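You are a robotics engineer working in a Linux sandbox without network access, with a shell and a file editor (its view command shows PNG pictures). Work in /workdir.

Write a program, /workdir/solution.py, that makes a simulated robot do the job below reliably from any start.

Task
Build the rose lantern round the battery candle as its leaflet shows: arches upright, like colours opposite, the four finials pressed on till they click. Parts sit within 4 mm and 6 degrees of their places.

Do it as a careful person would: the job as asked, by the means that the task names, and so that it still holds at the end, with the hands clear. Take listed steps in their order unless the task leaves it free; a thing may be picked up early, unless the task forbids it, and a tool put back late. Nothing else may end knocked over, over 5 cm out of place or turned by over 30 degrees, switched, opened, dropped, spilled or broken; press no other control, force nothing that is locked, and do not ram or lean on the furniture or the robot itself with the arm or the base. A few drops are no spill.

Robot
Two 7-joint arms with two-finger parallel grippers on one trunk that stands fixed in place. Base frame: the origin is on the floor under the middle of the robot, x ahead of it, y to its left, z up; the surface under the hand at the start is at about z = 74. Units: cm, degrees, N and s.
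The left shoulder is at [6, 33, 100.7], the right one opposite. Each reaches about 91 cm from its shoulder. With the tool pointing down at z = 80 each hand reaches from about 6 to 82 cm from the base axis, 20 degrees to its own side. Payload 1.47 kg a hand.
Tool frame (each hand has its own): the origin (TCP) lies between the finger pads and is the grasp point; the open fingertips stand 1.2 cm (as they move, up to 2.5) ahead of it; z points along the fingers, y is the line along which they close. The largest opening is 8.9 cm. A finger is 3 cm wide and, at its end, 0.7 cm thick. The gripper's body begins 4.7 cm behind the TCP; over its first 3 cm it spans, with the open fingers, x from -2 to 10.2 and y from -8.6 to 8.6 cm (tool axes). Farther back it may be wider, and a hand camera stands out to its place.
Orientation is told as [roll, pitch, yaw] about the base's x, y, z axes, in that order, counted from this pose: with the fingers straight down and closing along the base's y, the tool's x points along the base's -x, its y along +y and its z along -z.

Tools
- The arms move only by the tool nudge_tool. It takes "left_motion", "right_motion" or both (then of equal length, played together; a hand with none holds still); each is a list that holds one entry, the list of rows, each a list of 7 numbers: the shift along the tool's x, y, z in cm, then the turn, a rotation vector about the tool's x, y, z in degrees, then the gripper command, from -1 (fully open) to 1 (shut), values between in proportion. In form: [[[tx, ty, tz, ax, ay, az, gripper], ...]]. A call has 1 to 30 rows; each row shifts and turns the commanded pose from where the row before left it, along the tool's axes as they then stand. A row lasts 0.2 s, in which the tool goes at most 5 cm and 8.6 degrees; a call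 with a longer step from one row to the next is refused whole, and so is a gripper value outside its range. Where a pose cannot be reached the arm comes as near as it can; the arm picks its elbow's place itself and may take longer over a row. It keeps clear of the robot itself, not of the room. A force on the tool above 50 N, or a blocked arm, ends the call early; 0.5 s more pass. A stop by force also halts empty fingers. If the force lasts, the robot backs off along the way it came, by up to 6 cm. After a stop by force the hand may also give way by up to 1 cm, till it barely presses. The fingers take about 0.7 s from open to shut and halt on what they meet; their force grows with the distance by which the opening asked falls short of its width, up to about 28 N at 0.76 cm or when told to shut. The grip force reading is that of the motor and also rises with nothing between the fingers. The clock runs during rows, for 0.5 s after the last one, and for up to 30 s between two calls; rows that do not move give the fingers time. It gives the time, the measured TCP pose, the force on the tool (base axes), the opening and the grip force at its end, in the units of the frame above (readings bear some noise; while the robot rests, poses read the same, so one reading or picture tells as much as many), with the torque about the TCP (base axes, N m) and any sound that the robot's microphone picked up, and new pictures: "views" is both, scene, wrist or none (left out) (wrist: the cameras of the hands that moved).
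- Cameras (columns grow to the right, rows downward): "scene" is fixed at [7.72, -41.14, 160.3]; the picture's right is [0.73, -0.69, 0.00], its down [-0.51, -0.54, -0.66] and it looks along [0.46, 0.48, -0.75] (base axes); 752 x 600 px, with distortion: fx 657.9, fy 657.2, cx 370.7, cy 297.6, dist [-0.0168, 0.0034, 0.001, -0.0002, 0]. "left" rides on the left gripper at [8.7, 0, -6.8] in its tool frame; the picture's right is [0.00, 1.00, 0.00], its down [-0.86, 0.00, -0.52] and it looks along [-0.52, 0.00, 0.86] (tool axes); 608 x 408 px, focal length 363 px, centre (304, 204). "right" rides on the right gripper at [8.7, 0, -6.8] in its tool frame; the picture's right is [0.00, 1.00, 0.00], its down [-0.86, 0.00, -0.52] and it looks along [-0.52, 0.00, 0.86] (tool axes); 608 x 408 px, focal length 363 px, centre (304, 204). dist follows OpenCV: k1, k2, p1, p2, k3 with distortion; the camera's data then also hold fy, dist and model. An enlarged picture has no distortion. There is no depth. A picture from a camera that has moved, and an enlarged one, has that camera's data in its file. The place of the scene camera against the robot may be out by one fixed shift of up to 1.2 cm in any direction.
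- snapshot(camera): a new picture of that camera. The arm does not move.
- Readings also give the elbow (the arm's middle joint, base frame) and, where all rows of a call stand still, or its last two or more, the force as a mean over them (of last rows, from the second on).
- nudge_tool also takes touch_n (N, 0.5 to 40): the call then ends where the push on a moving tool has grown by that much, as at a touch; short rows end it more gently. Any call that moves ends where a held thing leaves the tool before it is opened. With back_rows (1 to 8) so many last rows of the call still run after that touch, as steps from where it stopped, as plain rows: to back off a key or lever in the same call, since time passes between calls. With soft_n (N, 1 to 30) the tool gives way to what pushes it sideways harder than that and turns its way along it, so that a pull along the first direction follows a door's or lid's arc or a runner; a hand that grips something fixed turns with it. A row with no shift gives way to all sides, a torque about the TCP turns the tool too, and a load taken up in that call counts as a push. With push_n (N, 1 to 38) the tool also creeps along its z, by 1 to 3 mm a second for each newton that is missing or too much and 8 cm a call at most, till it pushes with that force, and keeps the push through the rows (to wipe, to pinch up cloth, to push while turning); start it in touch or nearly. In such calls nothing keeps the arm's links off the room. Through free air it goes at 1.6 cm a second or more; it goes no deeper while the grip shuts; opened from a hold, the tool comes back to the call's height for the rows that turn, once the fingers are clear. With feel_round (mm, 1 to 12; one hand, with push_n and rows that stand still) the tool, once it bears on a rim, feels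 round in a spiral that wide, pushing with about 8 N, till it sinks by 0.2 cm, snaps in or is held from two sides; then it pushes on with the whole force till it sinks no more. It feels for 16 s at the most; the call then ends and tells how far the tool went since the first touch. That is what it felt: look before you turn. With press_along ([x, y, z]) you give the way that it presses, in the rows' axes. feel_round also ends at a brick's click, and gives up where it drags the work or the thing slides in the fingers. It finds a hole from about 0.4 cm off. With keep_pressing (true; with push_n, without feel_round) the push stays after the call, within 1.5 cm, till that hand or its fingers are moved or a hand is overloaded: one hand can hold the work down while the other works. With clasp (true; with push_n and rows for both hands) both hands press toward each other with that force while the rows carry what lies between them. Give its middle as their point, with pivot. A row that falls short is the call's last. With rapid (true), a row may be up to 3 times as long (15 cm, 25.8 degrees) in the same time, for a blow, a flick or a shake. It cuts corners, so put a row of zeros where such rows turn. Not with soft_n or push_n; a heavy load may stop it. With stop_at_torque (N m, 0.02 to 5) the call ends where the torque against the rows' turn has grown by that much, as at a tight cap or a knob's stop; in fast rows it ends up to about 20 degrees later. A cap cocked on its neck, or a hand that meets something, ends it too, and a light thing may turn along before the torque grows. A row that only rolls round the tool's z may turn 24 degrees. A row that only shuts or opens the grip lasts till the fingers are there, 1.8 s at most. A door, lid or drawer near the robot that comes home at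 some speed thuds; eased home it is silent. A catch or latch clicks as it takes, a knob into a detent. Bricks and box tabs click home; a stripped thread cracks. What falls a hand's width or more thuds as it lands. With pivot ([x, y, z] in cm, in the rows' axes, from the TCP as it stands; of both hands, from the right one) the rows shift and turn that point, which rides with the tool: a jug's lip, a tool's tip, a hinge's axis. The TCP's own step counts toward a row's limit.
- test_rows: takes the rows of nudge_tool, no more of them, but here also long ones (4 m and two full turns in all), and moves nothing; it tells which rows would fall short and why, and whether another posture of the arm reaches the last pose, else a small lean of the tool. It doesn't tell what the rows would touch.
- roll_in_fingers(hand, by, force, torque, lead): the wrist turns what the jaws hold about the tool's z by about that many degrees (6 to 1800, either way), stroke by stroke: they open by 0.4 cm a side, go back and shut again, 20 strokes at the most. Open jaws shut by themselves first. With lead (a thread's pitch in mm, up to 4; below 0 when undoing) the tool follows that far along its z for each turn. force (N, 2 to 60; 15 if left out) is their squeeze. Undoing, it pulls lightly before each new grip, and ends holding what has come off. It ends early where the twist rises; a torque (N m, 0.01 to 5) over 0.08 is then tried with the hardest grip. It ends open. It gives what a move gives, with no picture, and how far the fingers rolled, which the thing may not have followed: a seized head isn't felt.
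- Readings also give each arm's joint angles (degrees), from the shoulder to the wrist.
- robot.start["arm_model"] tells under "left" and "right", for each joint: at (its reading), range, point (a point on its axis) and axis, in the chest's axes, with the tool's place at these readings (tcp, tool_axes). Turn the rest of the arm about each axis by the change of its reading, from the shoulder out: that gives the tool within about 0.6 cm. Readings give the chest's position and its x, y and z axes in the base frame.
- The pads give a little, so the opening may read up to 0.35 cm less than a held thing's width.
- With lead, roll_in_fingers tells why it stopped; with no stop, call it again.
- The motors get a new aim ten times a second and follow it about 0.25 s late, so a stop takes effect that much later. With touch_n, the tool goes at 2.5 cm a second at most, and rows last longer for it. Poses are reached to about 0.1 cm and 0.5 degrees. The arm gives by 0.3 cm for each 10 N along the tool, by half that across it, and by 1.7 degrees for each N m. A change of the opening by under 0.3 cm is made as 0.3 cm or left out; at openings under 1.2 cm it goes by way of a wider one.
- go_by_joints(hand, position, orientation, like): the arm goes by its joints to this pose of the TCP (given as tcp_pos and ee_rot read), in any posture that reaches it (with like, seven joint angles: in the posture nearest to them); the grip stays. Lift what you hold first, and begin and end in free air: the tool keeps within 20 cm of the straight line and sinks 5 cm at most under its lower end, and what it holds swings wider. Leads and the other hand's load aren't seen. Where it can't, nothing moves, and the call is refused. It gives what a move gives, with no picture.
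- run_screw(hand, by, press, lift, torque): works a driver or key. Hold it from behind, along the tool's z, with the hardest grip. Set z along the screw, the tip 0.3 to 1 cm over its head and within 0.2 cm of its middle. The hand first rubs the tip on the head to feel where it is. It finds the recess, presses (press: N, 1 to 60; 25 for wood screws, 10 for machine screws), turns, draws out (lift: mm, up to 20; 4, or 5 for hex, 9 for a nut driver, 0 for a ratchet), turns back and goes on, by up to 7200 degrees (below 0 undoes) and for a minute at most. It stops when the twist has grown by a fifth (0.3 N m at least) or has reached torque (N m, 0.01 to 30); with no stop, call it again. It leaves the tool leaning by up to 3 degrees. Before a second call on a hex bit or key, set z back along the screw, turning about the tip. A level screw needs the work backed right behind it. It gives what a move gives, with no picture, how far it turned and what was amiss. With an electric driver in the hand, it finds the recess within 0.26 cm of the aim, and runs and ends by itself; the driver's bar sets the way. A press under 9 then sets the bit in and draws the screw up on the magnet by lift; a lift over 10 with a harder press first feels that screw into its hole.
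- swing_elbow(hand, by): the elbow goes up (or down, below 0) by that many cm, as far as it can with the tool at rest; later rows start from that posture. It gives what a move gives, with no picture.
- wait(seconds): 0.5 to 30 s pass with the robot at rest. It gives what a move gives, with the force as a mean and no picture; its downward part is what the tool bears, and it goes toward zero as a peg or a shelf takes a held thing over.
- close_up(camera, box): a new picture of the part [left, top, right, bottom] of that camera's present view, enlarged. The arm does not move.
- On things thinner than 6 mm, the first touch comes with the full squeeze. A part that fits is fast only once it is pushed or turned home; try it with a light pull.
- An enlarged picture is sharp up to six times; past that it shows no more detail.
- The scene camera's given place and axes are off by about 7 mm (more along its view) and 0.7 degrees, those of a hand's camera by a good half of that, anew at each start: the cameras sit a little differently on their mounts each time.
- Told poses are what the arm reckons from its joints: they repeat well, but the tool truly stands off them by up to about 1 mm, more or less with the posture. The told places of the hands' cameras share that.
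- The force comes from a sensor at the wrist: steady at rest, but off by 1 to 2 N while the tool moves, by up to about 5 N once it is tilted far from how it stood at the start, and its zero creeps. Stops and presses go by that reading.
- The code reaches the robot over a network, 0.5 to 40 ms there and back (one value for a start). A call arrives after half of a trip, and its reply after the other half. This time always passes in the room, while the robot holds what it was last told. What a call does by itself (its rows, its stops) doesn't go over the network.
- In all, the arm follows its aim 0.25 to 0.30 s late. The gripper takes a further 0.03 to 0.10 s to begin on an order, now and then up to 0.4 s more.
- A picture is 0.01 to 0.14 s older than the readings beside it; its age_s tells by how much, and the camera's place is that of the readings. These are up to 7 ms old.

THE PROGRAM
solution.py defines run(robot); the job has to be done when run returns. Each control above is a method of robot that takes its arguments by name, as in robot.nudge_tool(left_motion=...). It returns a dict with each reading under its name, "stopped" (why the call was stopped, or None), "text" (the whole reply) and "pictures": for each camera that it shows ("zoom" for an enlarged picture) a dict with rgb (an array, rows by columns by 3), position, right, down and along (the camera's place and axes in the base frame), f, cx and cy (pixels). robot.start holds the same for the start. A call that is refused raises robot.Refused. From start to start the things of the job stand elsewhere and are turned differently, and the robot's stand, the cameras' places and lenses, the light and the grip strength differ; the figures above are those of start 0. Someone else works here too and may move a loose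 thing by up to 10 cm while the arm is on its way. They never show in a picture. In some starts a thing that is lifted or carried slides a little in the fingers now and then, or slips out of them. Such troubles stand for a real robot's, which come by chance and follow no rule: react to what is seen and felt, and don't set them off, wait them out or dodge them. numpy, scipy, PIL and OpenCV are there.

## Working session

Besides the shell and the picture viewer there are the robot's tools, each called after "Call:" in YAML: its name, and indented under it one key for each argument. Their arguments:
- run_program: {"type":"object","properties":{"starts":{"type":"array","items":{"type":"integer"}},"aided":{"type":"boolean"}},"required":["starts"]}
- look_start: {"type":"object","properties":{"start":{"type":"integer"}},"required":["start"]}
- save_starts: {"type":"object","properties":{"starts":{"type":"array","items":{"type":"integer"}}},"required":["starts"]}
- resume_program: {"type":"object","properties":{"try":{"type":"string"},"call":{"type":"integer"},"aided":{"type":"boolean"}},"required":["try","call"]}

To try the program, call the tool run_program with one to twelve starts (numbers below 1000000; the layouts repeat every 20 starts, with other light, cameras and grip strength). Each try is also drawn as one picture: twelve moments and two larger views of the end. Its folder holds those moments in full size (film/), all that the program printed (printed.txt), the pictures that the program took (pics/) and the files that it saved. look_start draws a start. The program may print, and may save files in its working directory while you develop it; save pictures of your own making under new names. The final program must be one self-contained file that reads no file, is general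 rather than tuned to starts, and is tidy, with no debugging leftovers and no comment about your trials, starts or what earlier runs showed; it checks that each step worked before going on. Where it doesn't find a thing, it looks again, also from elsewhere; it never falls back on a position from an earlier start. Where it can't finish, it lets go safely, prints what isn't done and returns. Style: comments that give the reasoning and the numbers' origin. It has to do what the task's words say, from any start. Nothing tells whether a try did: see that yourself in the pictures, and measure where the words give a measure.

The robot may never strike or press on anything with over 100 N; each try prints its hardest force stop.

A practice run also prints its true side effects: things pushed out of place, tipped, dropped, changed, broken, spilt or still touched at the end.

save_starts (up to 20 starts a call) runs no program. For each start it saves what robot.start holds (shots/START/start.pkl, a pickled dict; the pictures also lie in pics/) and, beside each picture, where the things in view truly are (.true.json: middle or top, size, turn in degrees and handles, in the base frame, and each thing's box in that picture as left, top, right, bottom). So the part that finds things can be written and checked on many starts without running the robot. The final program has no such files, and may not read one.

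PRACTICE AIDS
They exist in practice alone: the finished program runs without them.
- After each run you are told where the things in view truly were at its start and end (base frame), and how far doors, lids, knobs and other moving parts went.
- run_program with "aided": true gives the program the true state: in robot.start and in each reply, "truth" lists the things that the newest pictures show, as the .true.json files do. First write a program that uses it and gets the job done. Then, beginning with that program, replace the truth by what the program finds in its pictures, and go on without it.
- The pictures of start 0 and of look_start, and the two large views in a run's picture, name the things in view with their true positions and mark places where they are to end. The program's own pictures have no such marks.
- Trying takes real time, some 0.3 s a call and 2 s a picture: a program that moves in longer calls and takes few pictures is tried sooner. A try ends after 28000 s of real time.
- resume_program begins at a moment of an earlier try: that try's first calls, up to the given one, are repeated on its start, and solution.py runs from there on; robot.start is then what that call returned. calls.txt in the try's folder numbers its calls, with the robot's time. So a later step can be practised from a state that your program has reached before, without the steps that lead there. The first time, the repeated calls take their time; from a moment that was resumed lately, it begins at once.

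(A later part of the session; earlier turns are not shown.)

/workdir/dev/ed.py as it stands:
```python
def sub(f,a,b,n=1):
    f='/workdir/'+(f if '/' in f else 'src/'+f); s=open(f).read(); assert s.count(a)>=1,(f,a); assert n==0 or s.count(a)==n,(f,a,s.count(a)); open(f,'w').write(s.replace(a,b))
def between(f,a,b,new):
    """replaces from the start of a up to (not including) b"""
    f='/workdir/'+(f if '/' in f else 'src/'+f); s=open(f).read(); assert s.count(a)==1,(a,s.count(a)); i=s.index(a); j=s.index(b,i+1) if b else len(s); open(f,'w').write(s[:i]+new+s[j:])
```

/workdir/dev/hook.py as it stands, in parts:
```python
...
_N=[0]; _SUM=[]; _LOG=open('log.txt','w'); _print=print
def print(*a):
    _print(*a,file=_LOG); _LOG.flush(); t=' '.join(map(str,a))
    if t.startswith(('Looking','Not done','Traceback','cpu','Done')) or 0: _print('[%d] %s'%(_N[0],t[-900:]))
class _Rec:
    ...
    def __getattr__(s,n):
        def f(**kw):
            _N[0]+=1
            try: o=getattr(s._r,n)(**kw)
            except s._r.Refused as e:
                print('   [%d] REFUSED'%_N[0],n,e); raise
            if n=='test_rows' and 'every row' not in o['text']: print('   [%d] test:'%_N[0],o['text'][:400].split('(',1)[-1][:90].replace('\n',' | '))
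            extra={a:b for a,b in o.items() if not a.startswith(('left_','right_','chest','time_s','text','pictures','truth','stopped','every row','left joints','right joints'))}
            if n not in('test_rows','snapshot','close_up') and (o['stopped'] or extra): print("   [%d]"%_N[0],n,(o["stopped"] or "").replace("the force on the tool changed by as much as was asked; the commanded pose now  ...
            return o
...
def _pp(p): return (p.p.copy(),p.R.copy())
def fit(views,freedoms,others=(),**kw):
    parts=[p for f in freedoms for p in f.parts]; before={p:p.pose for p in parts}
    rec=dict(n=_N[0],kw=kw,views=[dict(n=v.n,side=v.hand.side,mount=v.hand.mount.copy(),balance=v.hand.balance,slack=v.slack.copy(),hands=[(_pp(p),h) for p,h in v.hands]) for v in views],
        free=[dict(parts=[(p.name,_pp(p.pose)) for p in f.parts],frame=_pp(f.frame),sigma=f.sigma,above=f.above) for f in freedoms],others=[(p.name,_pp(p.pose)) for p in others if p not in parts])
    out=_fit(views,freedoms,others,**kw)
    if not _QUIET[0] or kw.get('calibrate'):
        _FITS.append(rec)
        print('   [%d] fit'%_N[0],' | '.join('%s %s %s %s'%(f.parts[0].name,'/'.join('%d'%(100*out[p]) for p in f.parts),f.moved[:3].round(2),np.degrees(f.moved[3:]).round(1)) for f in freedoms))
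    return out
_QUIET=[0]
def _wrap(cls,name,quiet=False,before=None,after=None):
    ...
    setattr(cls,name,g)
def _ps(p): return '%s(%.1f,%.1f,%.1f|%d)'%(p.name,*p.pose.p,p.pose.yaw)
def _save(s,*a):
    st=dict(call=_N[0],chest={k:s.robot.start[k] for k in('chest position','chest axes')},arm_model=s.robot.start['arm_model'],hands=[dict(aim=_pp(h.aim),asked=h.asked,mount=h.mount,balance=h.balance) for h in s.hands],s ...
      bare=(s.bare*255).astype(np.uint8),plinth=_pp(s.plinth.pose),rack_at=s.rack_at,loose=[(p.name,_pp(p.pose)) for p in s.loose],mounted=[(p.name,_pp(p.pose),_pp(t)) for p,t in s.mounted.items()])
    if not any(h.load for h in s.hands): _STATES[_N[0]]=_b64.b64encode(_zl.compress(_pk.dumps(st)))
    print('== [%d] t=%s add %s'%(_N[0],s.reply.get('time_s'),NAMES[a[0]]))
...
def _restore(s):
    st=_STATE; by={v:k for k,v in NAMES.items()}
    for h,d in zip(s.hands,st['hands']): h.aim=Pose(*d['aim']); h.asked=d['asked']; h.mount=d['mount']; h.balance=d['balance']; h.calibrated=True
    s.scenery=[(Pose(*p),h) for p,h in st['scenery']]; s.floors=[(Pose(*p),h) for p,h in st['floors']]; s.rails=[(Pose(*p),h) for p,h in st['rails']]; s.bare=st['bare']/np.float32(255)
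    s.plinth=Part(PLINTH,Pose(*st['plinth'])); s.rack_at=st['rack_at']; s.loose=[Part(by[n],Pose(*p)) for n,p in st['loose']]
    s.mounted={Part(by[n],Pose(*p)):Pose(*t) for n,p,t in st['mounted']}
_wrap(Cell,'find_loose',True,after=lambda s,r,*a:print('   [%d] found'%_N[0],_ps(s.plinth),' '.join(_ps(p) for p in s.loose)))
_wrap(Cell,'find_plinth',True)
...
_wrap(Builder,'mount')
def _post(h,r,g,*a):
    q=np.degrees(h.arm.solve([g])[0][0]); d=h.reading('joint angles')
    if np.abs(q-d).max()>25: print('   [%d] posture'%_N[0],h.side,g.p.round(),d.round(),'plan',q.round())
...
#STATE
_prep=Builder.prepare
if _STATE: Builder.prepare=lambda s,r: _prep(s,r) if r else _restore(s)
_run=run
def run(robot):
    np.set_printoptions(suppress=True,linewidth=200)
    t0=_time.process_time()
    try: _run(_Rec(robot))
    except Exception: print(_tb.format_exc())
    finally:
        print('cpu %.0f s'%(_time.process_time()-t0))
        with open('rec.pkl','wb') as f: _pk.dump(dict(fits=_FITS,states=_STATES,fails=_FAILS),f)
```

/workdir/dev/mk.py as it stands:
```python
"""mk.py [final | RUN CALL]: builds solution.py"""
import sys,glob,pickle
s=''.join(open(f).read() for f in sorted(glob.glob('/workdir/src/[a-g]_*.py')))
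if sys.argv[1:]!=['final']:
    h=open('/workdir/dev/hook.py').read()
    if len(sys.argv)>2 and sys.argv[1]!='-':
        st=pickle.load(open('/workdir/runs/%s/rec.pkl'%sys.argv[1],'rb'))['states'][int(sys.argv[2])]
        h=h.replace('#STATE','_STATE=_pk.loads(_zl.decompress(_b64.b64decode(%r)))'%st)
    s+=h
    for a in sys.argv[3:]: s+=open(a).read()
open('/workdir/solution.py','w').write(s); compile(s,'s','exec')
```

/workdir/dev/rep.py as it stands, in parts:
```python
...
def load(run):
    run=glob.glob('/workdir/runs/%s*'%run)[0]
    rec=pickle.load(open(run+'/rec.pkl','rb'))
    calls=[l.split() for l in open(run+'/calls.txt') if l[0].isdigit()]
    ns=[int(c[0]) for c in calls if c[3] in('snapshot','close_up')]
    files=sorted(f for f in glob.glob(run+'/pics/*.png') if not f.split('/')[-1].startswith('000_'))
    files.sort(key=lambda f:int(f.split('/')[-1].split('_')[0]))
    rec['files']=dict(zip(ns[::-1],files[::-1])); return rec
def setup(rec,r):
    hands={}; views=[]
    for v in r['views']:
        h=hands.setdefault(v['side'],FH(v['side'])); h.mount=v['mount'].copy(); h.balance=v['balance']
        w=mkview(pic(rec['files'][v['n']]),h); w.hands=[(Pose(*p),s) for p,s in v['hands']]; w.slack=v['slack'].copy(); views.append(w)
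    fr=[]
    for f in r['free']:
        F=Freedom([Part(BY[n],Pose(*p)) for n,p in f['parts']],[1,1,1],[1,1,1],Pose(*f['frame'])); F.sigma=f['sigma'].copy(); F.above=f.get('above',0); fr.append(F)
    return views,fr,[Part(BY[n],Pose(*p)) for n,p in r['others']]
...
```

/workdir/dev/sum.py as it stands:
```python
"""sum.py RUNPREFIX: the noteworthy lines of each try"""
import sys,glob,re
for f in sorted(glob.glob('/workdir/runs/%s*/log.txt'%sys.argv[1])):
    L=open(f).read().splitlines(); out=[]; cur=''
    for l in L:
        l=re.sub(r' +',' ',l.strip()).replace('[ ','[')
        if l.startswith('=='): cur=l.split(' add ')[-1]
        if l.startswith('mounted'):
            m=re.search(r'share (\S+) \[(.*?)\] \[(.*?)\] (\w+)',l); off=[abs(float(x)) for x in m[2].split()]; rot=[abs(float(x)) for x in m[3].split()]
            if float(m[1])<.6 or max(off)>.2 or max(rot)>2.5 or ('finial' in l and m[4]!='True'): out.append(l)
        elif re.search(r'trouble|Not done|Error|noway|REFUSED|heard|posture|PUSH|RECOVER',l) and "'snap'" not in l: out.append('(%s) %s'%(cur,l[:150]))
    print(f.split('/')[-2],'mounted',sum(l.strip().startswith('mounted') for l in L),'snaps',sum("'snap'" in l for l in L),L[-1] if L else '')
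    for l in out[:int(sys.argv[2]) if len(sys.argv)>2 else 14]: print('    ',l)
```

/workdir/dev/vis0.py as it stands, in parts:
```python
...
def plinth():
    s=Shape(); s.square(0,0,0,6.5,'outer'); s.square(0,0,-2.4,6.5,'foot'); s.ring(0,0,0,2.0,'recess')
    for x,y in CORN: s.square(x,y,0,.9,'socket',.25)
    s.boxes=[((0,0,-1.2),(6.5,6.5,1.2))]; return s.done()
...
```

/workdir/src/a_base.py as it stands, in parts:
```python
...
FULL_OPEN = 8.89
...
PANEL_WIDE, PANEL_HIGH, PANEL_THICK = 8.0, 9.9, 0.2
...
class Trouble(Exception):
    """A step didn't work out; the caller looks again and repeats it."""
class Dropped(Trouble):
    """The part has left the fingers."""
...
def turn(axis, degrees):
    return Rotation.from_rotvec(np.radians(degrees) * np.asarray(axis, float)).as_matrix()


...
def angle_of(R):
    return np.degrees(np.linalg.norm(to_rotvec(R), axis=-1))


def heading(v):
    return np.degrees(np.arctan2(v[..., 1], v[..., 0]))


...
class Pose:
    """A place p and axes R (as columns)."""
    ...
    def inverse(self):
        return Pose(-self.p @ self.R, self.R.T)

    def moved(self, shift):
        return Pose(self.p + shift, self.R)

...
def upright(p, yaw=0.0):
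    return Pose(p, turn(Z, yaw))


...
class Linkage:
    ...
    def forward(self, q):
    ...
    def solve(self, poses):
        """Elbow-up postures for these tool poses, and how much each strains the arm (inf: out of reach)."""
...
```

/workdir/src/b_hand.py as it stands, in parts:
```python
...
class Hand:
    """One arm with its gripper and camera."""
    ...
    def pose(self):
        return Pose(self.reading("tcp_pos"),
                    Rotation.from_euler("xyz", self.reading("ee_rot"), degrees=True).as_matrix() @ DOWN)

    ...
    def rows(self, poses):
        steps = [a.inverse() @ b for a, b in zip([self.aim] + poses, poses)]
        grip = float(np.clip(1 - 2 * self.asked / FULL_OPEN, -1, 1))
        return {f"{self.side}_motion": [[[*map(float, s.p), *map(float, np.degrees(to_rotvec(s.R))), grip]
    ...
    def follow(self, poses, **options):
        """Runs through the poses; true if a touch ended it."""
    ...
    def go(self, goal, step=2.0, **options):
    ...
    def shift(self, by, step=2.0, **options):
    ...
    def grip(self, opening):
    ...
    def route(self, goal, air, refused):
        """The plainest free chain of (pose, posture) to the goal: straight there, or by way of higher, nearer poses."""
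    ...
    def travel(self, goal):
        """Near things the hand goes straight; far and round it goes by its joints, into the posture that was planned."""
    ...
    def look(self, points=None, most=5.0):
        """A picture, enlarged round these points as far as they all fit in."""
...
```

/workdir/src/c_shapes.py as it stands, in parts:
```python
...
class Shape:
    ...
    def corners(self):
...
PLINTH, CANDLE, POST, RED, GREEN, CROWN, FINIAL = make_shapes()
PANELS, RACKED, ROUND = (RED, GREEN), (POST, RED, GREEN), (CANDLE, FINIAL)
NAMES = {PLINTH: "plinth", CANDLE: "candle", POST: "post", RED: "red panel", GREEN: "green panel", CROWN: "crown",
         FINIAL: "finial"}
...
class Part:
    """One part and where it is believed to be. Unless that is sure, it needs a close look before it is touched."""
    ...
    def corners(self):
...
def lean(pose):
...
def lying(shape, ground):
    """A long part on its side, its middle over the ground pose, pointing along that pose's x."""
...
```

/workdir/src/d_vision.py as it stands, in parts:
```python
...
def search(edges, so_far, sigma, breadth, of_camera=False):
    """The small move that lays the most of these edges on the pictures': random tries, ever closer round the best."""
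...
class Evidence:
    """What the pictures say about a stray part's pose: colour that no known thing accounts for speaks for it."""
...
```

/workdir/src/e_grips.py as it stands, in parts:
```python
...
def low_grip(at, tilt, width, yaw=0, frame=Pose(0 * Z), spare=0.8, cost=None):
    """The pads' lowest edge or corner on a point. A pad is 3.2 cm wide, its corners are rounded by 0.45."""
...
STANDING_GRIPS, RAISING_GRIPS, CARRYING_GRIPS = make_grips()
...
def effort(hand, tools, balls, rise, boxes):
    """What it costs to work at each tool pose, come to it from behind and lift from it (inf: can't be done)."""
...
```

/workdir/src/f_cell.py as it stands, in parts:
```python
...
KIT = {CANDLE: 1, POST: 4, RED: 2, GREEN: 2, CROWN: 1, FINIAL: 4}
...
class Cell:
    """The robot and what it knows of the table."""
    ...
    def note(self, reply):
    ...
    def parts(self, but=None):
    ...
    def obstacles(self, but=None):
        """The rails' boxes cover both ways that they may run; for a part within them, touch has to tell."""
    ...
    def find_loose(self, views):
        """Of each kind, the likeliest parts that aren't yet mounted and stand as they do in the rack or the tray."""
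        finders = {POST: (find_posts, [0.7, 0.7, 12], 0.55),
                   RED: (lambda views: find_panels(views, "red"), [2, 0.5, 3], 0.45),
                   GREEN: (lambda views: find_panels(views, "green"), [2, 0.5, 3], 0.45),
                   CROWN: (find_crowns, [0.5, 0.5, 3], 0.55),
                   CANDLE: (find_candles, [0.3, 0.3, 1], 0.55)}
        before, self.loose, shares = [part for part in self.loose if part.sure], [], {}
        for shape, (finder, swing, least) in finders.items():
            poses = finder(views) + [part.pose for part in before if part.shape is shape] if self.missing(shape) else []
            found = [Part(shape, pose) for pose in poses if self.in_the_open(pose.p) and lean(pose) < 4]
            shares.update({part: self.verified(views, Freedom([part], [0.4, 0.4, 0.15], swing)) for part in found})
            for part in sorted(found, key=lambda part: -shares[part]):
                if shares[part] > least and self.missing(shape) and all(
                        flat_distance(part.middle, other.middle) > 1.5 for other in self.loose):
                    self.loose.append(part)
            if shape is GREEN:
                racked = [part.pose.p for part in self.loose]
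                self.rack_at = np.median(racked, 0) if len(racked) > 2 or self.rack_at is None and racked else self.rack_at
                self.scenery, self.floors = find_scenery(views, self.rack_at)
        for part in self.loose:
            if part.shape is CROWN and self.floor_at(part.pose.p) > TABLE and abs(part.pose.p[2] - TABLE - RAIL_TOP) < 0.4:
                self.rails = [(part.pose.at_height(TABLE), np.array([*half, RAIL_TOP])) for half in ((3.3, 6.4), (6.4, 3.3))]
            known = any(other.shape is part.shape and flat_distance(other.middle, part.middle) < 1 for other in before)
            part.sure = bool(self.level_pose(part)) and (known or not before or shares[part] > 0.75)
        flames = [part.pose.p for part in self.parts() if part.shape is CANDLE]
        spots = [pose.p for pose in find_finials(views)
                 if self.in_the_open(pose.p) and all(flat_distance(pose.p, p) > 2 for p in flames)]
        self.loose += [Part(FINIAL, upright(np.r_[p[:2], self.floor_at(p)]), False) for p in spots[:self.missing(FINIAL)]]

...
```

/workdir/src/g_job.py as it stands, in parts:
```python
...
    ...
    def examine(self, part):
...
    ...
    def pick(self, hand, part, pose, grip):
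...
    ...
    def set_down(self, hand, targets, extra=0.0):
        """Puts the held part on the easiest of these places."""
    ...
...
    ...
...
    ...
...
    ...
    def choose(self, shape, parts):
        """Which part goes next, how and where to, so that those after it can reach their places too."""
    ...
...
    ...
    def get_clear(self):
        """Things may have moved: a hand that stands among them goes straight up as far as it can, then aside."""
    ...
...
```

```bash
            part = Part(shape, plainest(shape, pose), False)
            merit = self.verified(views, any_way(part, 0.3), 0.8) + evidence.merit(part.pose)
            part.pose = plainest(shape, part.pose)
            best = max(best, (merit, part), key=lambda entry: entry[0])
        return best[1]

''')
sub('f_cell.py','def in_the_open(self, p, shape):','def in_the_open(self, p):')
# ---- vision
sub('d_vision.py','''def find_candles(views):
''','''def find_crowns(views):
    return [pose.moved(-CROWN_THICK * Z) for pose in find_squares(views, TABLE + RAIL_TOP + CROWN_THICK, 6, True)]


def find_candles(views):
''')
sub('d_vision.py','''    def __init__(self, parts, shift, swing, frame=None, above=0.0):
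        self.parts, self.frame = parts, frame or parts[0].pose
        self.above = above    # edges under this height may be hidden in the rack
''','''    def __init__(self, parts, shift, swing, frame=None):
        self.parts, self.frame = parts, frame or parts[0].pose
''')
sub('d_vision.py','''        shown = view.shows(points, boxes) & (points[:, 2] > freedom.above) \\
''','''        racked = part.shape in RACKED and lean(part.pose) < 6    # then its foot may be hidden in a slot
        shown = view.shows(points, boxes) & (points[:, 2] > racked * (TABLE + RACK_TOP)) \\
''')
sub('d_vision.py','''        return [(merit, Pose(*pose)) for merit, *pose in zip(score.max(1)[kept], p, R)]
''','''        return [Pose(*pose) for pose in zip(p, R)]

    def merit(self, pose):
        return self.score(pose.p[None], pose.R[None], 0.1)[0]

    def likeliest(self, poses):
        """The best three that differ and, since its ends differ but little in colour, the best one end for end."""
        kept, top = [], self.shape.corners()[:, 2].max() * Z
        for pose in sorted(poses, key=lambda pose: -self.merit(pose)):
            if all(np.linalg.norm(pose.at([0 * Z, top]) - other.at([0 * Z, top]), axis=1).max() > 0.6 for other in kept):
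                kept.append(pose)
        return kept[:3] + [pose @ Pose(top, turn(X, 180)) for pose in kept[:1] if self.shape is not CROWN]
''')
sub('d_vision.py','''"""The likeliest poses, the best first: many random ones through spots of its colour, each climbing on its own."""''','''"""Likely poses: many random ones through spots of its colour, each climbing on its own while the worst drop out."""''')
EOF
cat > src/g_job.py <<'EOF'


# ---------------------------------------------------------------- handling

PIN = POST_LONG - POST_SHOULDER
# How far over its seat a part meets the opening that it has to find, and from how high it is lined up.
MOUTH = {CANDLE: RECESS_DEEP, POST: SOCKET_DEEP, RED: SHOULDER, GREEN: SHOULDER, CROWN: PIN, FINIAL: PIN - CROWN_THICK}
HOVER = {shape: mouth + (PIN + 0.4 if shape in PANELS else 0.9) for shape, mouth in MOUTH.items()}


class Handler(Cell):
    """The single moves: looking closely, taking, setting in, setting down, pressing and dragging."""

    def send(self, tools, cost_for, opening):
        """Sends the hand that has it easier to the best of these poses; gives the hand and that pose's index."""
        costs = {hand: cost_for(hand) for hand in self.hands}
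        hand = min(costs, key=lambda hand: costs[hand].min())
        hand.other.rest()
        hand.grip(opening)
        return hand, hand.travel_to_best(tools, costs[hand])

    def close_views(self, part):
        """Close pictures of a part and 2 cm round it, each from another side."""
        spot, boxes = part.middle, [box for other in self.parts(part) for box in other.boxes()]
        points = np.vstack([part.corners() + by for by in circle(2, 90)])
        away = 4 + np.linalg.norm(points - spot, axis=1).max()
        turns = list(itertools.product(range(0, 360, 30), (0, 15, 30, 45), (0, 7)))
        tools = [Pose(spot - (away + more) * R[:, 2] - 1.5 * R[:, 0], R)
                 for yaw, tilt, more in turns for R in [tool_axes(yaw, tilt)]]
        eyes = np.array([tool.at(CAMERA_AT) for tool in tools])
        wish = np.array([abs(tilt - 20) / 30 + more / 5 + 5 * hidden(eye, part.corners(), boxes).mean()
                         for (_, tilt, more), eye in zip(turns, eyes)])
        efforts = {hand: effort(hand, tools, hand_balls(FULL_OPEN) + [0, 0, 0, 1.5], 0, self.obstacles())
                   for hand in self.hands}
        for _ in range(3):
            hand, best = self.send(tools, lambda hand: efforts[hand] + wish, FULL_OPEN)
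            yield hand.look(points)
            efforts[hand.other] += 2
            wish += 0.2 * np.maximum(40 - np.degrees(np.arccos(np.clip(unit(eyes - spot) @ unit(eyes[best] - spot), -1, 1))), 0)

    def examine(self, part):
        """Finds out just how a part lies. For a finial on a level floor one picture is enough."""
        rough, spot, views = part.pose, part.middle, []
        for view in self.close_views(part):
            views.append(view)
            if part.shape is FINIAL and len(views) == 1:
                part.pose = finial_pose(view, spot, self.floor_at(spot, spot[2] - 1)) or rough
                if part.pose is not rough and fit(views, [self.resting(part)], self.parts(), reach=0.3)[part] > 0.5:
                    part.sure = True
                    return
        self.loose.remove(part)
        if flat_distance(spot, self.plinth.pose.p) < 9:
            self.verified(views, self.lantern_freedom(), 0.8)
        found = self.find_stray(views, part.shape, spot, [rough])
        self.loose.append(part)
        if not found:
            raise Trouble(f"the {part.name} isn't where it was seen")
        part.pose, part.sure = found.pose, True

    @staticmethod
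    def way_back(part, grip):
        """How far the hand has to back off for its fingertips to clear the part."""
        return max(finger_tip(grip.opening) - grip.pose.inverse().at(part.shape.corners())[:, 2].min() + 1.3, 4)

    def pick(self, hand, part, pose, grip):
        """Looks once more from just short of the part, takes it and lifts it clear (of the rack's 1.4 cm slots, too)."""
        part.pose, back = pose, self.way_back(part, grip)
        hand.other.rest()
        hand.grip(grip.opening)
        for _ in range(3):
            before = levelled(part.pose) @ grip.pose
            hand.travel(backed_off(before, back))
            if fit([hand.look(part.corners())], [self.resting(part)], self.parts())[part] < 0.5:
                part.sure = False
                raise Trouble(f"the {part.name} isn't where it was seen")
            tool = levelled(part.pose) @ grip.pose
            if np.linalg.norm(tool.p - before.p) < 0.5 and angle_of(tool.R.T @ before.R) < 6:
                break
        start, end = backed_off(tool, back - 1), backed_off(tool, 0.8 * grip.by_edges)
        touched = hand.follow(between(hand.aim, start, 0.4) + between(start, end, 0.4), touch_n=7)
        if touched and np.linalg.norm(hand.pose.p - tool.p) > 0.45:
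            hand.go(backed_off(tool, back))
            hand.shunned.append((tool, 0.7))
            raise NoWay(f"the fingers met something on their way to the {part.name}")
        if grip.by_edges and not touched:    # 2 mm edges are only caught with the fingertips right on the floor
            hand.go(backed_off(tool, -0.6), 0.06, touch_n=3)
        trace(hand, tool)
        hand.grip(0)
        trace(hand, tool)
        taken = hand.pose
        if max(grip.width - 0.4, 0.08) < hand.opening < grip.width + 0.3:
            self.loose.remove(part)
            hand.load, hand.held = part, grip
            hand.hold = Pose((taken.inverse() @ tool).p * [1, 0, 1]) @ grip.pose.inverse()
            lifted = [tool.moved(up * Z) for up in np.arange(2.6, 14, 0.5)]
            free = clearance(carried(part.shape.balls_at(hand.hold), lifted), self.obstacles()) > 0.8
            if not hand.go(lifted[free.argmax()], 0.5, touch_n=12):
                return
            hand.go(taken, 0.5, touch_n=12)    # it is caught on something
            hand.load = None
            self.loose.append(part)
        part.sure = False
        hand.shunned.append((tool, 0.7))
        hand.grip(grip.opening)
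        hand.go(backed_off(tool, back))
        raise Trouble(f"the fingers didn't get the {part.name}")

    def release(self, hand):
        part = hand.load
        part.pose, part.sure, hand.load = hand.pose @ hand.hold, False, None
        self.loose.append(part)
        hand.grip(hand.held.opening)
        hand.go(backed_off(hand.aim, self.way_back(part, hand.held)), 1.0)

    def set_down(self, hand, targets, extra=0.0):
        """Puts the held part on the easiest of these places."""
        tools = [target @ hand.hold.inverse() for target in targets]
        cost = effort(hand, tools, hand.held.balls, 3, self.obstacles()) + extra
        goal = tools[hand.travel_to_best([tool.moved(3 * Z) for tool in tools], cost)]
        if not hand.go(goal.moved(0.8 * Z), 0.3, touch_n=5):
            hand.go(goal.moved(-0.4 * Z), 0.06, touch_n=3)
        trace(hand, goal)
        self.release(hand)

    @staticmethod
    def in_hand(hand, play, slid):
        """The pads fix a part across them; along them it may have turned, or slid down."""
        across, shape = hand.pose.R[:, 1], hand.load.shape
        hand.load.pose = (hand.pose @ hand.hold).moved(slid * (across[2] * across - Z))
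        firm = shape in RACKED and hand.held in STANDING_GRIPS[shape]    # flat faces on the whole pads
        along = 0.3 * play + 0.15 * (shape in PANELS)    # a panel was only seen edge-on before the grip
        return Freedom([hand.load], [along, 0.04, 0.3 * play], [0.3 if firm else 1, 4 * play, 0.4], hand.pose @ Pose(Z))

    def observe(self, hand, points):
        """Brings the other hand's camera to where it sees the held part from the side."""
        other, across, target = hand.other, hand.pose.R[:, 1], points.mean(0)
        best = 1.0 if hand.load.shape in RACKED else 0.7    # the fingers hide a small part from straight across
        tools, costs = [], []
        for bearing, slope, away in itertools.product(range(0, 360, 15), (38, 50, 60), (25, 32, 40)):
            R = tool_axes(bearing + 180, slope - 69)    # the target shows 10 degrees above the picture's middle
            eye = target + away * turn(Z, bearing) @ turn(Y, -slope) @ X
            facing = abs(turn(Z, bearing)[:, 0] @ across)
            if facing > 0.4:
                tools.append(Pose(eye - R @ CAMERA_AT, R))
                costs.append(4 * abs(best - facing) + slope / 30 + away / 15)
        cost = effort(other, tools, other.balls() + [0, 0, 0, 1.6], 1, self.obstacles()) + costs
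        cost[other.gap_to_other(tools, other.arm.solve(tools)[0]) < 6] = np.inf
        with contextlib.suppress(NoWay):
            other.travel_to_best(tools, cost)
            return True
        return False

    def measure(self, hand, views):
        """Fits the held part and the lantern together; true if the part has slid, which has to fit clearly better."""
        part, start, fits = hand.load, self.plinth.pose, []
        for play, slid in ((0.2, 0), (1, 0), (1, 0.8), (1, 1.6), (1, 2.4)):
            self.plinth.pose = start
            for view in views:
                view.slack[:] = 0
            lantern = self.lantern_freedom()
            shares = fit(views, [lantern, self.in_hand(hand, play, slid)], self.loose, slack=[0.04, 0.15][:len(views)])
            fits.append((shares[part] + shares[lantern] - 0.1 * play - 0.03 * slid, shares[lantern], shares[part],
                         part.pose, self.plinth.pose))
            if shares[part] > 0.85:
                break
        best = max(fits, key=lambda entry: entry[0])
        _, built, held, pose, plinth = best
        self.put_lantern(start)
        if built < 0.45:
            raise Trouble("the lantern isn't where it was seen")
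        if held < 0.3:
            raise Trouble(f"the {part.name} can't be made out in the fingers")
        hand.hold, self.plinth.pose = hand.pose.inverse() @ pose, plinth
        return best is not fits[0]

    def line_up(self, hand, seat, watch):
        """Measures the held part against the lantern in the same pictures and corrects, till they agree.

        From the hand's own camera a slide along the line of sight doesn't show; where that matters, the other one watches.
        """
        part, shape, watched = hand.load, hand.load.shape, None
        mouth = np.vstack([CORNERS * 1.25, CORNERS * 1.25 + PIN * Z]) + (seat.p[2] + MOUTH[shape]) * Z
        for _ in range(5):
            part.pose = hand.pose @ hand.hold
            points = np.vstack([part.corners(), self.plinth.pose.at(mouth)])
            if watch and watched is None:
                watched = self.observe(hand, points)
            watch = self.measure(hand, [h.look(points) for h in (hand, hand.other)[:1 + bool(watched)]])
            if watch and watched is None:
                continue
            goal = self.plinth.pose @ seat @ hand.hold.inverse()
            over = goal.moved(HOVER[shape] * Z)
            if np.linalg.norm(over.p - hand.pose.p) < 0.3 and angle_of(over.R.T @ hand.pose.R) < 1:
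                break
            hand.go(over, 0.5, touch_n=8)
        return goal

    @staticmethod
    def lower(hand, goal, mouth):
        """Lowers the part till it touches, slowly where it may; gives its height over the goal."""
        entry = goal.moved((mouth - 0.5) * Z)
        with contextlib.suppress(NoWay):
            if not hand.go(goal.moved((mouth + 0.5) * Z), 0.3, touch_n=6):
                hand.go(entry, 0.07, touch_n=5)
            # Fits are finer than the arm moves. A part that sits up on a chamfer is led round under 4 N till it slips in.
            for radius in (0.12, 0.2, 0.3):
                if 0.25 < hand.pose.p[2] - entry.p[2] < 0.8:
                    trace(hand, goal)
                    hand.bear([entry, *(entry.moved(by) for by in circle(radius, 30)), entry.moved(radius * X), entry])
            if hand.pose.p[2] < entry.p[2] + 0.25 and (mouth < 2 or not hand.go(goal.moved(0.4 * Z), 0.3, touch_n=7)):
                hand.go(goal.moved(-0.65 * Z), 0.08, touch_n=5)
        trace(hand, goal)
        return hand.pose.p[2] - goal.p[2]

    def mount(self, hand, meant=None):
        """Sets the held part into an open place, into the meant one if it can."""
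        part, shape, short, seats = hand.load, hand.load.shape, hand.held.short, self.seats(hand.load)
        tools = [self.plinth.pose @ seat @ hand.hold.inverse() for seat in seats]
        unmeant = [20 * (meant is not None and flat_distance(seat.p, meant.p) > 1) for seat in seats]
        # The first look is from 2 cm higher if that is in reach: the part may have slid down in the fingers.
        rises = (HOVER[shape] + 2, HOVER[shape])
        cost = np.hstack([effort(hand, [tool.moved(short * Z) for tool in tools], hand.held.balls, rise - short,
                                 self.obstacles()) + unmeant - 2 * rise for rise in rises])
        hand.other.rest()
        seat = seats[hand.travel_to_best([tool.moved(rise * Z) for rise in rises for tool in tools], cost) % len(seats)]
        clicks, awkward = self.clicks, shape in (*PANELS, CROWN) or hand.held not in STANDING_GRIPS[shape]
        for attempt in range(3):
            goal = self.line_up(hand, seat, awkward or attempt > 0)
            if self.lower(hand, goal.moved(short * Z), MOUTH[shape] - short) < (0.7 if shape is FINIAL else 0.3):
                break
            hand.go(goal.moved(HOVER[shape] * Z), 0.5)
        else:
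            raise Trouble(f"the {part.name} doesn't go in")
        if shape is FINIAL:
            hand.press()
        self.release(hand)
        # One more picture. If that leaves a doubt, or a finial hasn't clicked, the part gets a close look next.
        part.pose = self.plinth.pose @ seat
        view = hand.look(np.vstack([self.plinth.corners(), part.corners()]))
        share = fit([view], [self.lantern_freedom(), Freedom([part], [0.1] * 3, [1, 1, 1.5])], self.loose)[part]
        if self.clicks > clicks if shape is FINIAL else share > 0.5 and self.seat_of(part):
            self.count_in(part, seat)

    def count_in(self, part, seat):
        self.loose.remove(part)
        self.mounted[part] = seat

    def touch_top(self, part, spots, then=0 * Z):
        """Sets shut fingertips on the handiest of these spots on a part, such that they can move on by so much."""
        turns = [(spot, tilt, tool_axes(yaw, tilt)) for spot in spots for tilt in (0, 15, 30) for yaw in range(0, 360, 45)]
        tools = [Pose(spot + (0.5 + tilt / 40) * Z - finger_tip(0) * R[:, 2], R) for spot, tilt, R in turns]
        wish = np.array([tilt / 15 + flat_distance(spot, part.middle) / 3 for spot, tilt, _ in turns])
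        balls = Grip(None, 0, 0, 0).balls
        hand, best = self.send([tool.moved(1.2 * Z) for tool in tools], lambda hand: wish
                               + effort(hand, tools, balls, 2, self.obstacles())
                               + effort(hand, [tool.moved(then) for tool in tools], balls, 2, self.obstacles(part)), 0)
        if not hand.go(tools[best].moved(-1.9 * Z), 0.08, touch_n=4):
            hand.go(tools[best].moved(2 * Z))
            raise Trouble(f"the {part.name} isn't where it was seen")
        return hand

    def press_top(self, part):
        """Presses on a finial with the fingertips: its sides may be too smooth for the pads to drive it home."""
        hand = self.touch_top(part, [part.pose.at(FINIAL_LONG * Z)])
        hand.press()
        hand.shift(3 * Z, 0.5)

    def drag(self, part):
        """With 5 N on top of a part that no grip fits, draws it 4 cm toward where there is room and reach."""
        body, around = part.shape.balls_at(part.pose), self.obstacles(part)

        def room(way):
            course = carried(body, [Pose(share * way) for share in (0.25, 0.5, 1)])
            return sum(np.minimum(clearance(course, [box]), 2.5).sum() for box in around) \
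                - 0.15 * flat_distance(part.middle + way, [46, 0, 0])

        way = max(circle(4, 30), key=room)
        hand = self.touch_top(part, [ball[:3] + ball[3] * Z for ball in body[::len(body) // 10 + 1]], way)
        start = hand.aim.moved(-0.5 * Z)
        hand.bear(between(hand.aim, start, 0.2) + between(start, start.moved(way), 0.3))
        hand.shift(3 * Z, 0.5)
        part.pose, part.sure = part.pose.moved(0.7 * way), False


# ---------------------------------------------------------------- the job

PATIENCE = 12    # attempts at one part


class Builder(Handler):
    """Decides what is done next."""
    errand, origin, tries = None, None, 0    # of the part in hand: what is to be done with it, and where it came from

    def to_do(self):
        return [shape for shape, count in KIT.items() for _ in range(count - sum(p.shape is shape for p in self.mounted))]

    def ways(self, part, grips, targets, rise):
        """For each target, the easiest way to bring the part there: its cost, and (hand, part, pose, grip)."""
        poses, boxes, takes = alike(part.shape, part.pose), self.obstacles(part), []
        for hand in self.hands:
            costs = np.array([effort(hand, [levelled(pose) @ grip.pose for pose in poses], grip.balls, 3.5, boxes)
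                              + grip.cost for grip in grips])
            takes += [(costs[i].min(), (hand, part, poses[costs[i].argmin()], grips[i]))
                      for i in costs.min(1).argsort()[:8] if np.isfinite(costs[i].min())]
        costs = np.array([np.full(len(targets), np.inf)] + [
            cost + self.effort_at(hand, grip, targets, rise, boxes) for cost, (hand, _, _, grip) in takes])
        return costs.min(0), [takes[i - 1][1] if i else None for i in costs.argmin(0)]

    @staticmethod
    def effort_at(hand, grip, targets, rise, boxes):
        tools = [(target @ grip.pose).moved(grip.short * stands(target) * Z) for target in targets]
        return effort(hand, tools, grip.balls, max(rise - grip.short, 3), boxes)

    def choose(self, shape, parts):
        """Which part goes next, how and where to, so that those after it can reach their places too."""
        places = self.open_places(shape)
        targets = [self.plinth.pose @ seat for slot in places for seat in alike(shape, slot)]
        table = {}
        for part in parts:
            costs, how = self.ways(part, STANDING_GRIPS[shape], targets, HOVER[shape])
            for slot, seats in zip(places, np.arange(len(targets)).reshape(len(places), -1)):
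                best = seats[costs[seats].argmin()]
                table[part, slot] = min(costs[best], 100), how[best]
        plans = [list(zip(parts, order)) for order in itertools.permutations(places, len(parts))]
        plans = [plan for plan in plans if opposite([*plan, *self.mounted.items()])]
        plan = min(plans, key=lambda plan: sum(table[pair][0] for pair in plan))
        part, slot = min((pair for pair in plan if pair[0].shape is shape), key=lambda pair: table[pair][0])
        return table[part, slot][1], slot

    def carry(self, how, errand):
        self.errand, self.origin, self.tries = errand, how[2], 0
        self.pick(*how)
        errand(how[0])

    def free_spots(self, part):
        """Bare places for the part on the table before the robot, the roomiest first, each in twelve turns."""
        size = np.linalg.norm(part.corners() - part.middle, axis=1).max()
        room = ndimage.distance_transform_edt(self.bare > 0.6) * CELL - size
        near = (np.abs(GROUND[..., 0] - 45) < 11) & (np.abs(GROUND[..., 1]) < 34) & (room > 1)
        spots = GROUND[near][::5] + TABLE * Z
        gap = clearance(np.c_[spots + Z, np.full(len(spots), size)][:, None], self.obstacles(part)[2:])
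        room = np.minimum(room[near][::5], gap)
        merit, chosen = np.where(room > 1, np.minimum(room, 7) - flat_distance(spots, [46, 0, 0]) / 15, -np.inf), []
        while len(chosen) < 6 and np.isfinite(merit).any():
            chosen.append(spots[merit.argmax()])
            merit[flat_distance(spots, chosen[-1]) < 7] = -np.inf
        if not chosen:
            raise Trouble("there is no room on the table")
        return [upright(p, yaw) for p in chosen for yaw in range(0, 360, 30)]

    def bring_on(self, part):
        """Takes a part that may lie anyhow one move nearer to its place.

        Posts and panels are raised straight into their places, candle and finials first stood on the table. Where
        the hand can't get at a part's top end, it is laid down elsewhere; where no grip fits, it is dragged clear.
        """
        shape, boxes = part.shape, self.obstacles(part)
        if shape in ROUND and not stands(part.pose):
            grips, targets, rise = RAISING_GRIPS[shape], self.free_spots(part), 3
            errand = functools.partial(self.set_down, targets=targets)
        else:
            grips = STANDING_GRIPS[shape] + RAISING_GRIPS[shape] * (shape in RACKED and lean(part.pose) > 6)
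            targets, rise, errand = [self.plinth.pose @ seat for seat in self.seats(part)], HOVER[shape], self.mount
        costs, how = self.ways(part, grips, targets, rise)
        if costs.min() > 7 and shape is not CROWN and lean(part.pose) > (35 if shape in ROUND else 6):
            laid = [lying(shape, spot) for spot in self.free_spots(part)]
            later = np.min([self.effort_at(hand, grip, laid, 5, boxes) + self.effort_at(hand, grip, targets, rise, boxes).min()
                            + grip.cost for hand in self.hands for grip in RAISING_GRIPS[shape]], 0)
            carrying, carry_how = self.ways(part, CARRYING_GRIPS[shape], laid, 3)
            if (carrying + later).min() + 2 < costs.min():    # worth a second grip
                costs, how, errand = carrying + later, carry_how, functools.partial(self.set_down, targets=laid, extra=later)
        if np.isfinite(costs.min()):
            self.carry(how[costs.argmin()], errand)
        else:
            self.drag(part)

    def fetch(self, part):
        """Brings a finial, or a part that has strayed, into its place; it may also have fallen in by itself."""
        for _ in range(6):
            if not part.sure:
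                self.examine(part)
            seat = self.seat_of(part)
            if not seat:
                self.bring_on(part)
            else:
                clicks, part.pose = self.clicks, self.plinth.pose @ seat
                if part.shape is FINIAL:
                    self.press_top(part)
                    self.silent += self.clicks == clicks
                self.count_in(part, seat)
            if part in self.mounted:
                return
        raise Trouble(f"the {part.name} can't be brought to its place")

    def add(self, shape, attempt):
        for hand in self.hands:
            if hand.load:    # its errand was cut short; if that keeps failing, another grip may do better
                self.tries += 1
                return self.errand(hand) if self.tries < 4 else self.set_down(hand, [self.origin])
        own = sorted((part for part in self.loose if part.shape is shape), key=lambda part: part.pose.p[0])
        if not own:
            raise Trouble(f"no {NAMES[shape]} is to be seen")
        # Strays go first, while most places are open, and from the lantern before anything else is set in there.
        odd = [part for part in own if shape is FINIAL or not part.sure or lean(part.pose) > 6]
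        odd = [part for part in odd if flat_distance(part.middle, self.plinth.pose.p) < 9] or odd
        if odd:
            return self.fetch(odd[attempt // 3 % len(odd)])
        how, slot = self.choose(shape, [part for part in self.loose if PLACES[part.shape] is PLACES[shape] and part.sure])
        if not how:
            raise Trouble(f"no {NAMES[shape]} can be reached")
        return self.carry(how, functools.partial(self.mount, meant=slot))

    def get_clear(self):
        """Things may have moved: a hand that stands among them goes straight up as far as it can, then aside."""
        for hand in sorted(self.hands, key=lambda hand: hand.sign * hand.aim.p[1]):
            poses = between(hand.aim, hand.aim.at_height(max(hand.aim.p[2], 102)), 0.5)
            poses = poses[:np.r_[hand.arm.solve(poses)[1], np.inf].argmax()]
            with contextlib.suppress(NoWay):
                hand.follow(poses if hand.aim.p[2] < 100 else [], touch_n=15)
        for hand in sorted(self.hands, key=lambda hand: -hand.sign * hand.aim.p[1]):
            hand.rest()

    def survey(self, round_):
        """Looks the table over. With a part in hand only the lantern matters, and one camera has to do."""
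        if round_:
            self.get_clear()
        else:
            self.begin()
        views = self.look_round(round_)
        self.find_plinth(views)
        if any(hand.load for hand in self.hands):
            return
        self.find_loose(views)
        for hand in self.hands:
            if not hand.calibrated:
                self.calibrate(hand)
                self.find_loose(views)
        self.bare = level_map(views, "teal", [TABLE])
        for shape in KIT:
            while self.missing(shape) and (part := self.find_stray(views, shape)):
                self.loose.append(part)

    def build(self):
        """Adds part after part. After a setback the table is looked over anew, unless nothing can have moved."""
        rounds, attempt, stale = itertools.count(), 0, True
        while (left := self.to_do()) and attempt < PATIENCE:
            try:
                if stale:
                    self.survey(next(rounds))
                    stale = False
                self.add(left[0], attempt)
            except Trouble as trouble:
                stale = stale or not isinstance(trouble, NoWay) or attempt % 3 == 2
                print(f"{'Looking again' if stale else 'Trying another way'}: {trouble}.")
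            attempt += 1
            if self.to_do() != left:
                attempt = 0
                for hand in self.hands:
                    hand.shunned = []

    def finish(self):
        """Puts back what is still held, takes the hands away and tells how things stand."""
        for hand in self.hands:
            with contextlib.suppress(Trouble):
                if hand.load:
                    self.set_down(hand, [self.origin])
        with contextlib.suppress(Trouble):
            self.get_clear()
        left = [NAMES[shape] for shape in self.to_do()] + ["a finial's click"] * self.silent
        print("Not done: " + ", ".join(left) + "." if left else "Done: the lantern is built.")


def run(robot):
    builder = Builder(robot)
    builder.build()
    builder.finish()
EOF
sed -i 's/^import contextlib$/import contextlib\nimport functools/' src/a_base.py
sed -i 's/    errand, origin, tries = None, None, 0 .*/&\n    silent = 0                               # finials that were pressed without a click/' src/g_job.py
grep -n "standing()" src/[a-g]*.py
```

```text
(no output)
```

```bash
cd /workdir && python - <<'EOF'
import sys; sys.path.insert(0,'/workdir/dev')
from ed import *
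sub('f_cell.py','''                racked = [part.pose.p for part in self.loose]
                self.rack_at = np.median(racked, 0) if len(racked) > 2 or self.rack_at is None and racked else self.rack_at
''','''                if first and len(self.loose) < 3:
                    raise Trouble("the rack isn't to be seen")
                self.rack_at = np.mean([part.pose.p for part in self.loose], 0) if first else self.rack_at
''')
sub('f_cell.py','''        before, self.loose, shares = [part for part in self.loose if part.sure], [], {}
''','''        first, before, self.loose, shares = self.bare is None, [part for part in self.loose if part.sure], [], {}
''')
sub('f_cell.py','(known or not before or shares[part] > 0.75)','(first or known or shares[part] > 0.75)')
H='dev/hook.py'
sub(H,",above=f.above","")
sub(H,"if t.startswith(('Looking','Not done','Traceback','cpu','Done')) or 0: _print('[%d] %s'%(_N[0],t[-900:]))","if t.startswith(('Not done','Traceback','Done')): _print('[%d] %s'%(_N[0],t[-500:]))")
sub(H,"def _ps(p): return '%s(%.1f,%.1f,%.1f|%d)'%(p.name,*p.pose.p,p.pose.yaw)","def _ps(p): return '%s%s(%.1f,%.1f,%.1f|%s)'%(p.name.split()[0],'' if p.sure else '?',*p.middle,'%d'%p.pose.yaw if lean(p.pose)<4 else 'L%d h%d'%(lean(p.pose),heading(p.pose.R[:,2])))")
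sub(H,"loose=[(p.name,_pp(p.pose)) for p in s.loose],mounted","loose=[(p.name,_pp(p.pose)) for p in s.loose],sure=[p.sure for p in s.loose],mounted")
sub(H,"s.loose=[Part(by[n],Pose(*p)) for n,p in st['loose']]","s.loose=[Part(by[n],Pose(*p),u) for (n,p),u in zip(st['loose'],st.get('sure',[n!='finial' for n,_ in st['loose']]))]")
between(H,"_wrap(Cell,'find_loose'","def _post","""_wrap(Cell,'find_loose',True)
_wrap(Builder,'survey',after=lambda s,r,*a:print('   [%d] found'%_N[0],_ps(s.plinth),' '.join(_ps(p) for p in s.loose)))
_wrap(Cell,'find_plinth',True)
_wrap(Cell,'calibrate',True,after=lambda s,r,h:print('   mount',h.side,h.mount[:3].round(2),np.degrees(h.mount[3:]).round(2),s.plinth.pose.p.round(2)))
_wrap(Builder,'add',before=_save)
_wrap(Handler,'pick',before=lambda s,h,p,pose,g:print('   pick',h.side,_ps(p),'tool yaw %d tilt %d'%((pose@g.pose).yaw,np.degrees(np.arcsin((pose@g.pose).R[2,0]))),[k+str(G[p.shape].index(g)) for k,G in (('S',STANDING_GRIPS),('R',RAISING_GRIPS),('C',CARRYING_GRIPS)) if g in G[p.shape]][0]))
_wrap(Handler,'mount'); _wrap(Handler,'set_down'); _wrap(Builder,'fetch')
_wrap(Handler,'count_in',before=lambda s,p,seat:print('   mounted',p.name,((s.plinth.pose@seat).inverse()@p.pose).p.round(2),'lean %.1f'%lean(p.pose)))
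_wrap(Handler,'drag',before=lambda s,p:print('   [%d] DRAG'%_N[0],_ps(p))); _wrap(Handler,'press_top',before=lambda s,p:print('   [%d] PRESSTOP'%_N[0],_ps(p)))
_TRUTH=[[]]
def _true(p):
    T=[t for t in _TRUTH[0] if all(w in t['name'] for w in p.name.split()) and 'centre' in t and 'rack' not in t['name']]
    if not T: return ''
    t=min(T,key=lambda t:np.linalg.norm(t['centre']-p.middle)); return 'true err %s tilt %s'%((p.middle-t['centre']).round(2),t.get('tilt'))
_wrap(Handler,'examine',after=lambda s,r,p:print('   [%d] examined'%_N[0],_ps(p),_true(p)))
_STRAYS=[]
_fs=Cell.find_stray
def _find_stray(s,views,shape,near=None,guesses=()):
    _STRAYS.append(dict(n=_N[0],shape=NAMES[shape],near=near,guesses=[_pp(g) for g in guesses],truth=_TRUTH[0],plinth=_pp(s.plinth.pose),mounted=[(p.name,_pp(t)) for p,t in s.mounted.items()],loose=[(p.name,_pp(p.pose)) for p in s.loose],scenery=[(_pp(p),h) for p,h in s.scenery],
        views=[dict(n=v.n,side=v.hand.side,mount=v.hand.mount.copy(),balance=v.hand.balance,slack=v.slack.copy(),hands=[(_pp(p),h) for p,h in v.hands]) for v in views]))
    _QUIET[0]+=1; _MER.clear()
    try: r=_fs(s,views,shape,near,guesses)
    finally: _QUIET[0]-=1
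    print('   [%d] stray'%_N[0],NAMES[shape],r and _ps(r),' '.join('%d+%d'%(100*a,100*b) for a,b in _MER),r and _true(r) or ''); return r
Cell.find_stray=_find_stray
_MER=[]; _ver=Cell.verified; _mer=Evidence.merit
def _verified(s,*a): r=_ver(s,*a); _MER.append([r,None]); return r
def _merit(s,p):
    r=_mer(s,p)
    if _MER and _MER[-1][1] is None: _MER[-1][1]=r
    return r
Cell.verified=_verified; Evidence.merit=_merit
""")
sub(H,"            if n=='test_rows' and","            if o.get('truth'): _TRUTH[0]=o['truth']\n            if n=='test_rows' and")
sub(H,"_prep=Builder.prepare\nif _STATE: Builder.prepare=lambda s,r: _prep(s,r) if r else _restore(s)","_prep=Builder.survey\nif _STATE: Builder.survey=lambda s,r: _prep(s,r) if r else _restore(s)")
sub(H,"fails=_FAILS)","fails=_FAILS,strays=_STRAYS)")
sub('dev/rep.py',"; F.above=f.get('above',0)","")
open('dev/sum.py','w').write('''"""sum.py RUNPREFIX: the noteworthy lines of each try"""
import sys,glob,re
for f in sorted(glob.glob('/workdir/runs/%s*/log.txt'%sys.argv[1])):
    L=open(f).read().splitlines(); out=[]; cur=''
    for l in L:
        l=re.sub(r' +',' ',l.strip()).replace('[ ','[').replace(' ]',']')
        if l.startswith('=='): cur=l.split(' add ')[-1]
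        if l.startswith('mounted'):
            m=re.search(r'\\[(.*?)\\] lean (\\S+)',l); off=[abs(float(x)) for x in m[1].split()]
            if max(off)>.26 or float(m[2])>2.5: out.append(l)
        elif re.search(r'trouble|Not done|Error|noway|REFUSED|posture|DRAG|PRESSTOP|FORCED| stray ',l) or l.startswith('pick') and not re.search(r' S\\d+$',l) and 'finial' not in l: out.append(l[:150].replace('trouble in ','!').replace(' panel',''))
    print(f.split('/')[-2],'mounted',sum(l.strip().startswith('mounted') for l in L),'snaps',sum("'snap'" in l for l in L),'lifts',sum(l.startswith('   pick') for l in L),L[-1] if L else '')
    for l in out[:int(sys.argv[2]) if len(sys.argv)>2 else 14]: print('    ',l)
''')
open('dev/drop.py','w').write('''
# forced drops
_RNG=np.random.default_rng(int(1e6*abs(np.sin(_SEED))) if '_SEED' in globals() else None); _P=globals().get('_P',dict.fromkeys(KIT,.3)); _CAP=[globals().get('_CAP',99)]
_trv2=Hand.travel
def _drop(h,poses,k):
    r=h.rows(poses[:k+4][:30])
    for row in r[h.side+'_motion'][0][k:]: row[6]=float(np.clip(1-2*(h.held.width+1.6)/FULL_OPEN,-1,1))
    part,h.load=h.load,None; h.asked=min(h.held.width+1.6,FULL_OPEN); _CAP[0]-=1
    h.cell.note(h.robot.nudge_tool(**r)); h.aim=h.pose; h.grip(0)
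    print('   [%d] FORCED'%_N[0],part.name,(h.pose@h.hold).p.round(1)); raise Dropped('forced')
def _travel2(h,goal):
    if h.load and _CAP[0]>0 and _RNG.random()<_P.get(h.load.shape,0):
        chain=h.route(goal,4,[]) or h.route(goal,2,[])
        P=[h.aim]+[p for p,_ in chain]; L=np.array([np.linalg.norm(a.p-b.p)+1 for a,b in zip(P,P[1:])])
        if len(L):
            i=_RNG.choice(len(L),p=L/L.sum())
            for p in P[1:i+1]: _trv2(h,p)
            poses=between(h.aim,P[i+1],2.5)
            if angle_of(h.aim.R.T@P[i+1].R)>60:
                q0,q1=h.joints,chain[i][1]; p,R=h.arm.forward(q0+np.linspace(0,1,9)[:,None]*(q1-q0))[:2]; W=[h.aim]+[Pose(*x) for x in zip(p,R)][1:]
                poses=[t for a,b in zip(W,W[1:]) for t in between(a,b,2.5)]
            k=int(_RNG.integers(len(poses))); m=max(k-20,0)
            if m: h.follow(poses[:m])
            _drop(h,poses[m:]+[poses[-1]]*3,k-m)
    return _trv2(h,goal)
Hand.travel=_travel2
''')
EOF
cat > tmp/e2.py <<'EOF'

def build(s):
    _restore(s)
    how,_=s.choose(RED,[p for p in s.loose if p.shape in PANELS]); s.pick(*how); hand=how[0]; part=hand.load
    goal=Pose([44,34,74.3],turn(Z,-40)@turn(X,-20))
    tool=min([goal@upright(0*Z,a)@hand.hold.inverse() for a in(0,180)],key=lambda t:abs(hand.arm.solve([t])[0][0,6]))
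    hand.travel(tool.moved(3*Z)); hand.go(tool,.5); hand.load=None; hand.grip(FULL_OPEN); hand.shift(8*Z)
    s.survey(1)
    part=[p for p in s.loose if not p.sure and p.shape is RED][0]
    G=RAISING_GRIPS[RED]; C=CARRYING_GRIPS[RED]
    g0=low_grip(np.array([0,0,0.]),15,PANEL_WIDE,0,lying(RED,Pose(0*Z)).inverse(),.44); C.append(g0)
    for g in (G[2],G[0],G[3],G[1],C[0],C[3],g0,G[2],G[3]):
        try:
            if not part.sure: s.examine(part)
            cost={h:effort(h,[part.pose@g.pose],g.balls,3,s.obstacles(part))[0] for h in s.hands}; hand=min(cost,key=cost.get); print('try',cost.values())
            if not np.isfinite(cost[hand]): continue
            s.pick(hand,part,part.pose,g); print('   HELD',hand.opening)
            hand.shift(3*Z); part.pose=hand.pose@hand.hold
            fit([hand.look(part.corners())],[s.in_hand(hand,1,0)],s.parts())
            laid=[lying(RED,p) for p in s.free_spots(part)]
            later=np.sum([np.minimum(np.min([s.effort_at(h,k,laid,5,s.obstacles()) for h in s.hands],0),20) for k in G+C[:1]+C[3:4]],0)
            s.set_down(hand,laid,later); part.sure=True
        except Trouble as e: print('FAIL',e); s.get_clear(); s.loose+=[part]*(part not in s.loose); part.sure=False
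Builder.build=build
EOF
python dev/mk.py 027_start20 133 tmp/e2.py
```

```text
(no output)
```

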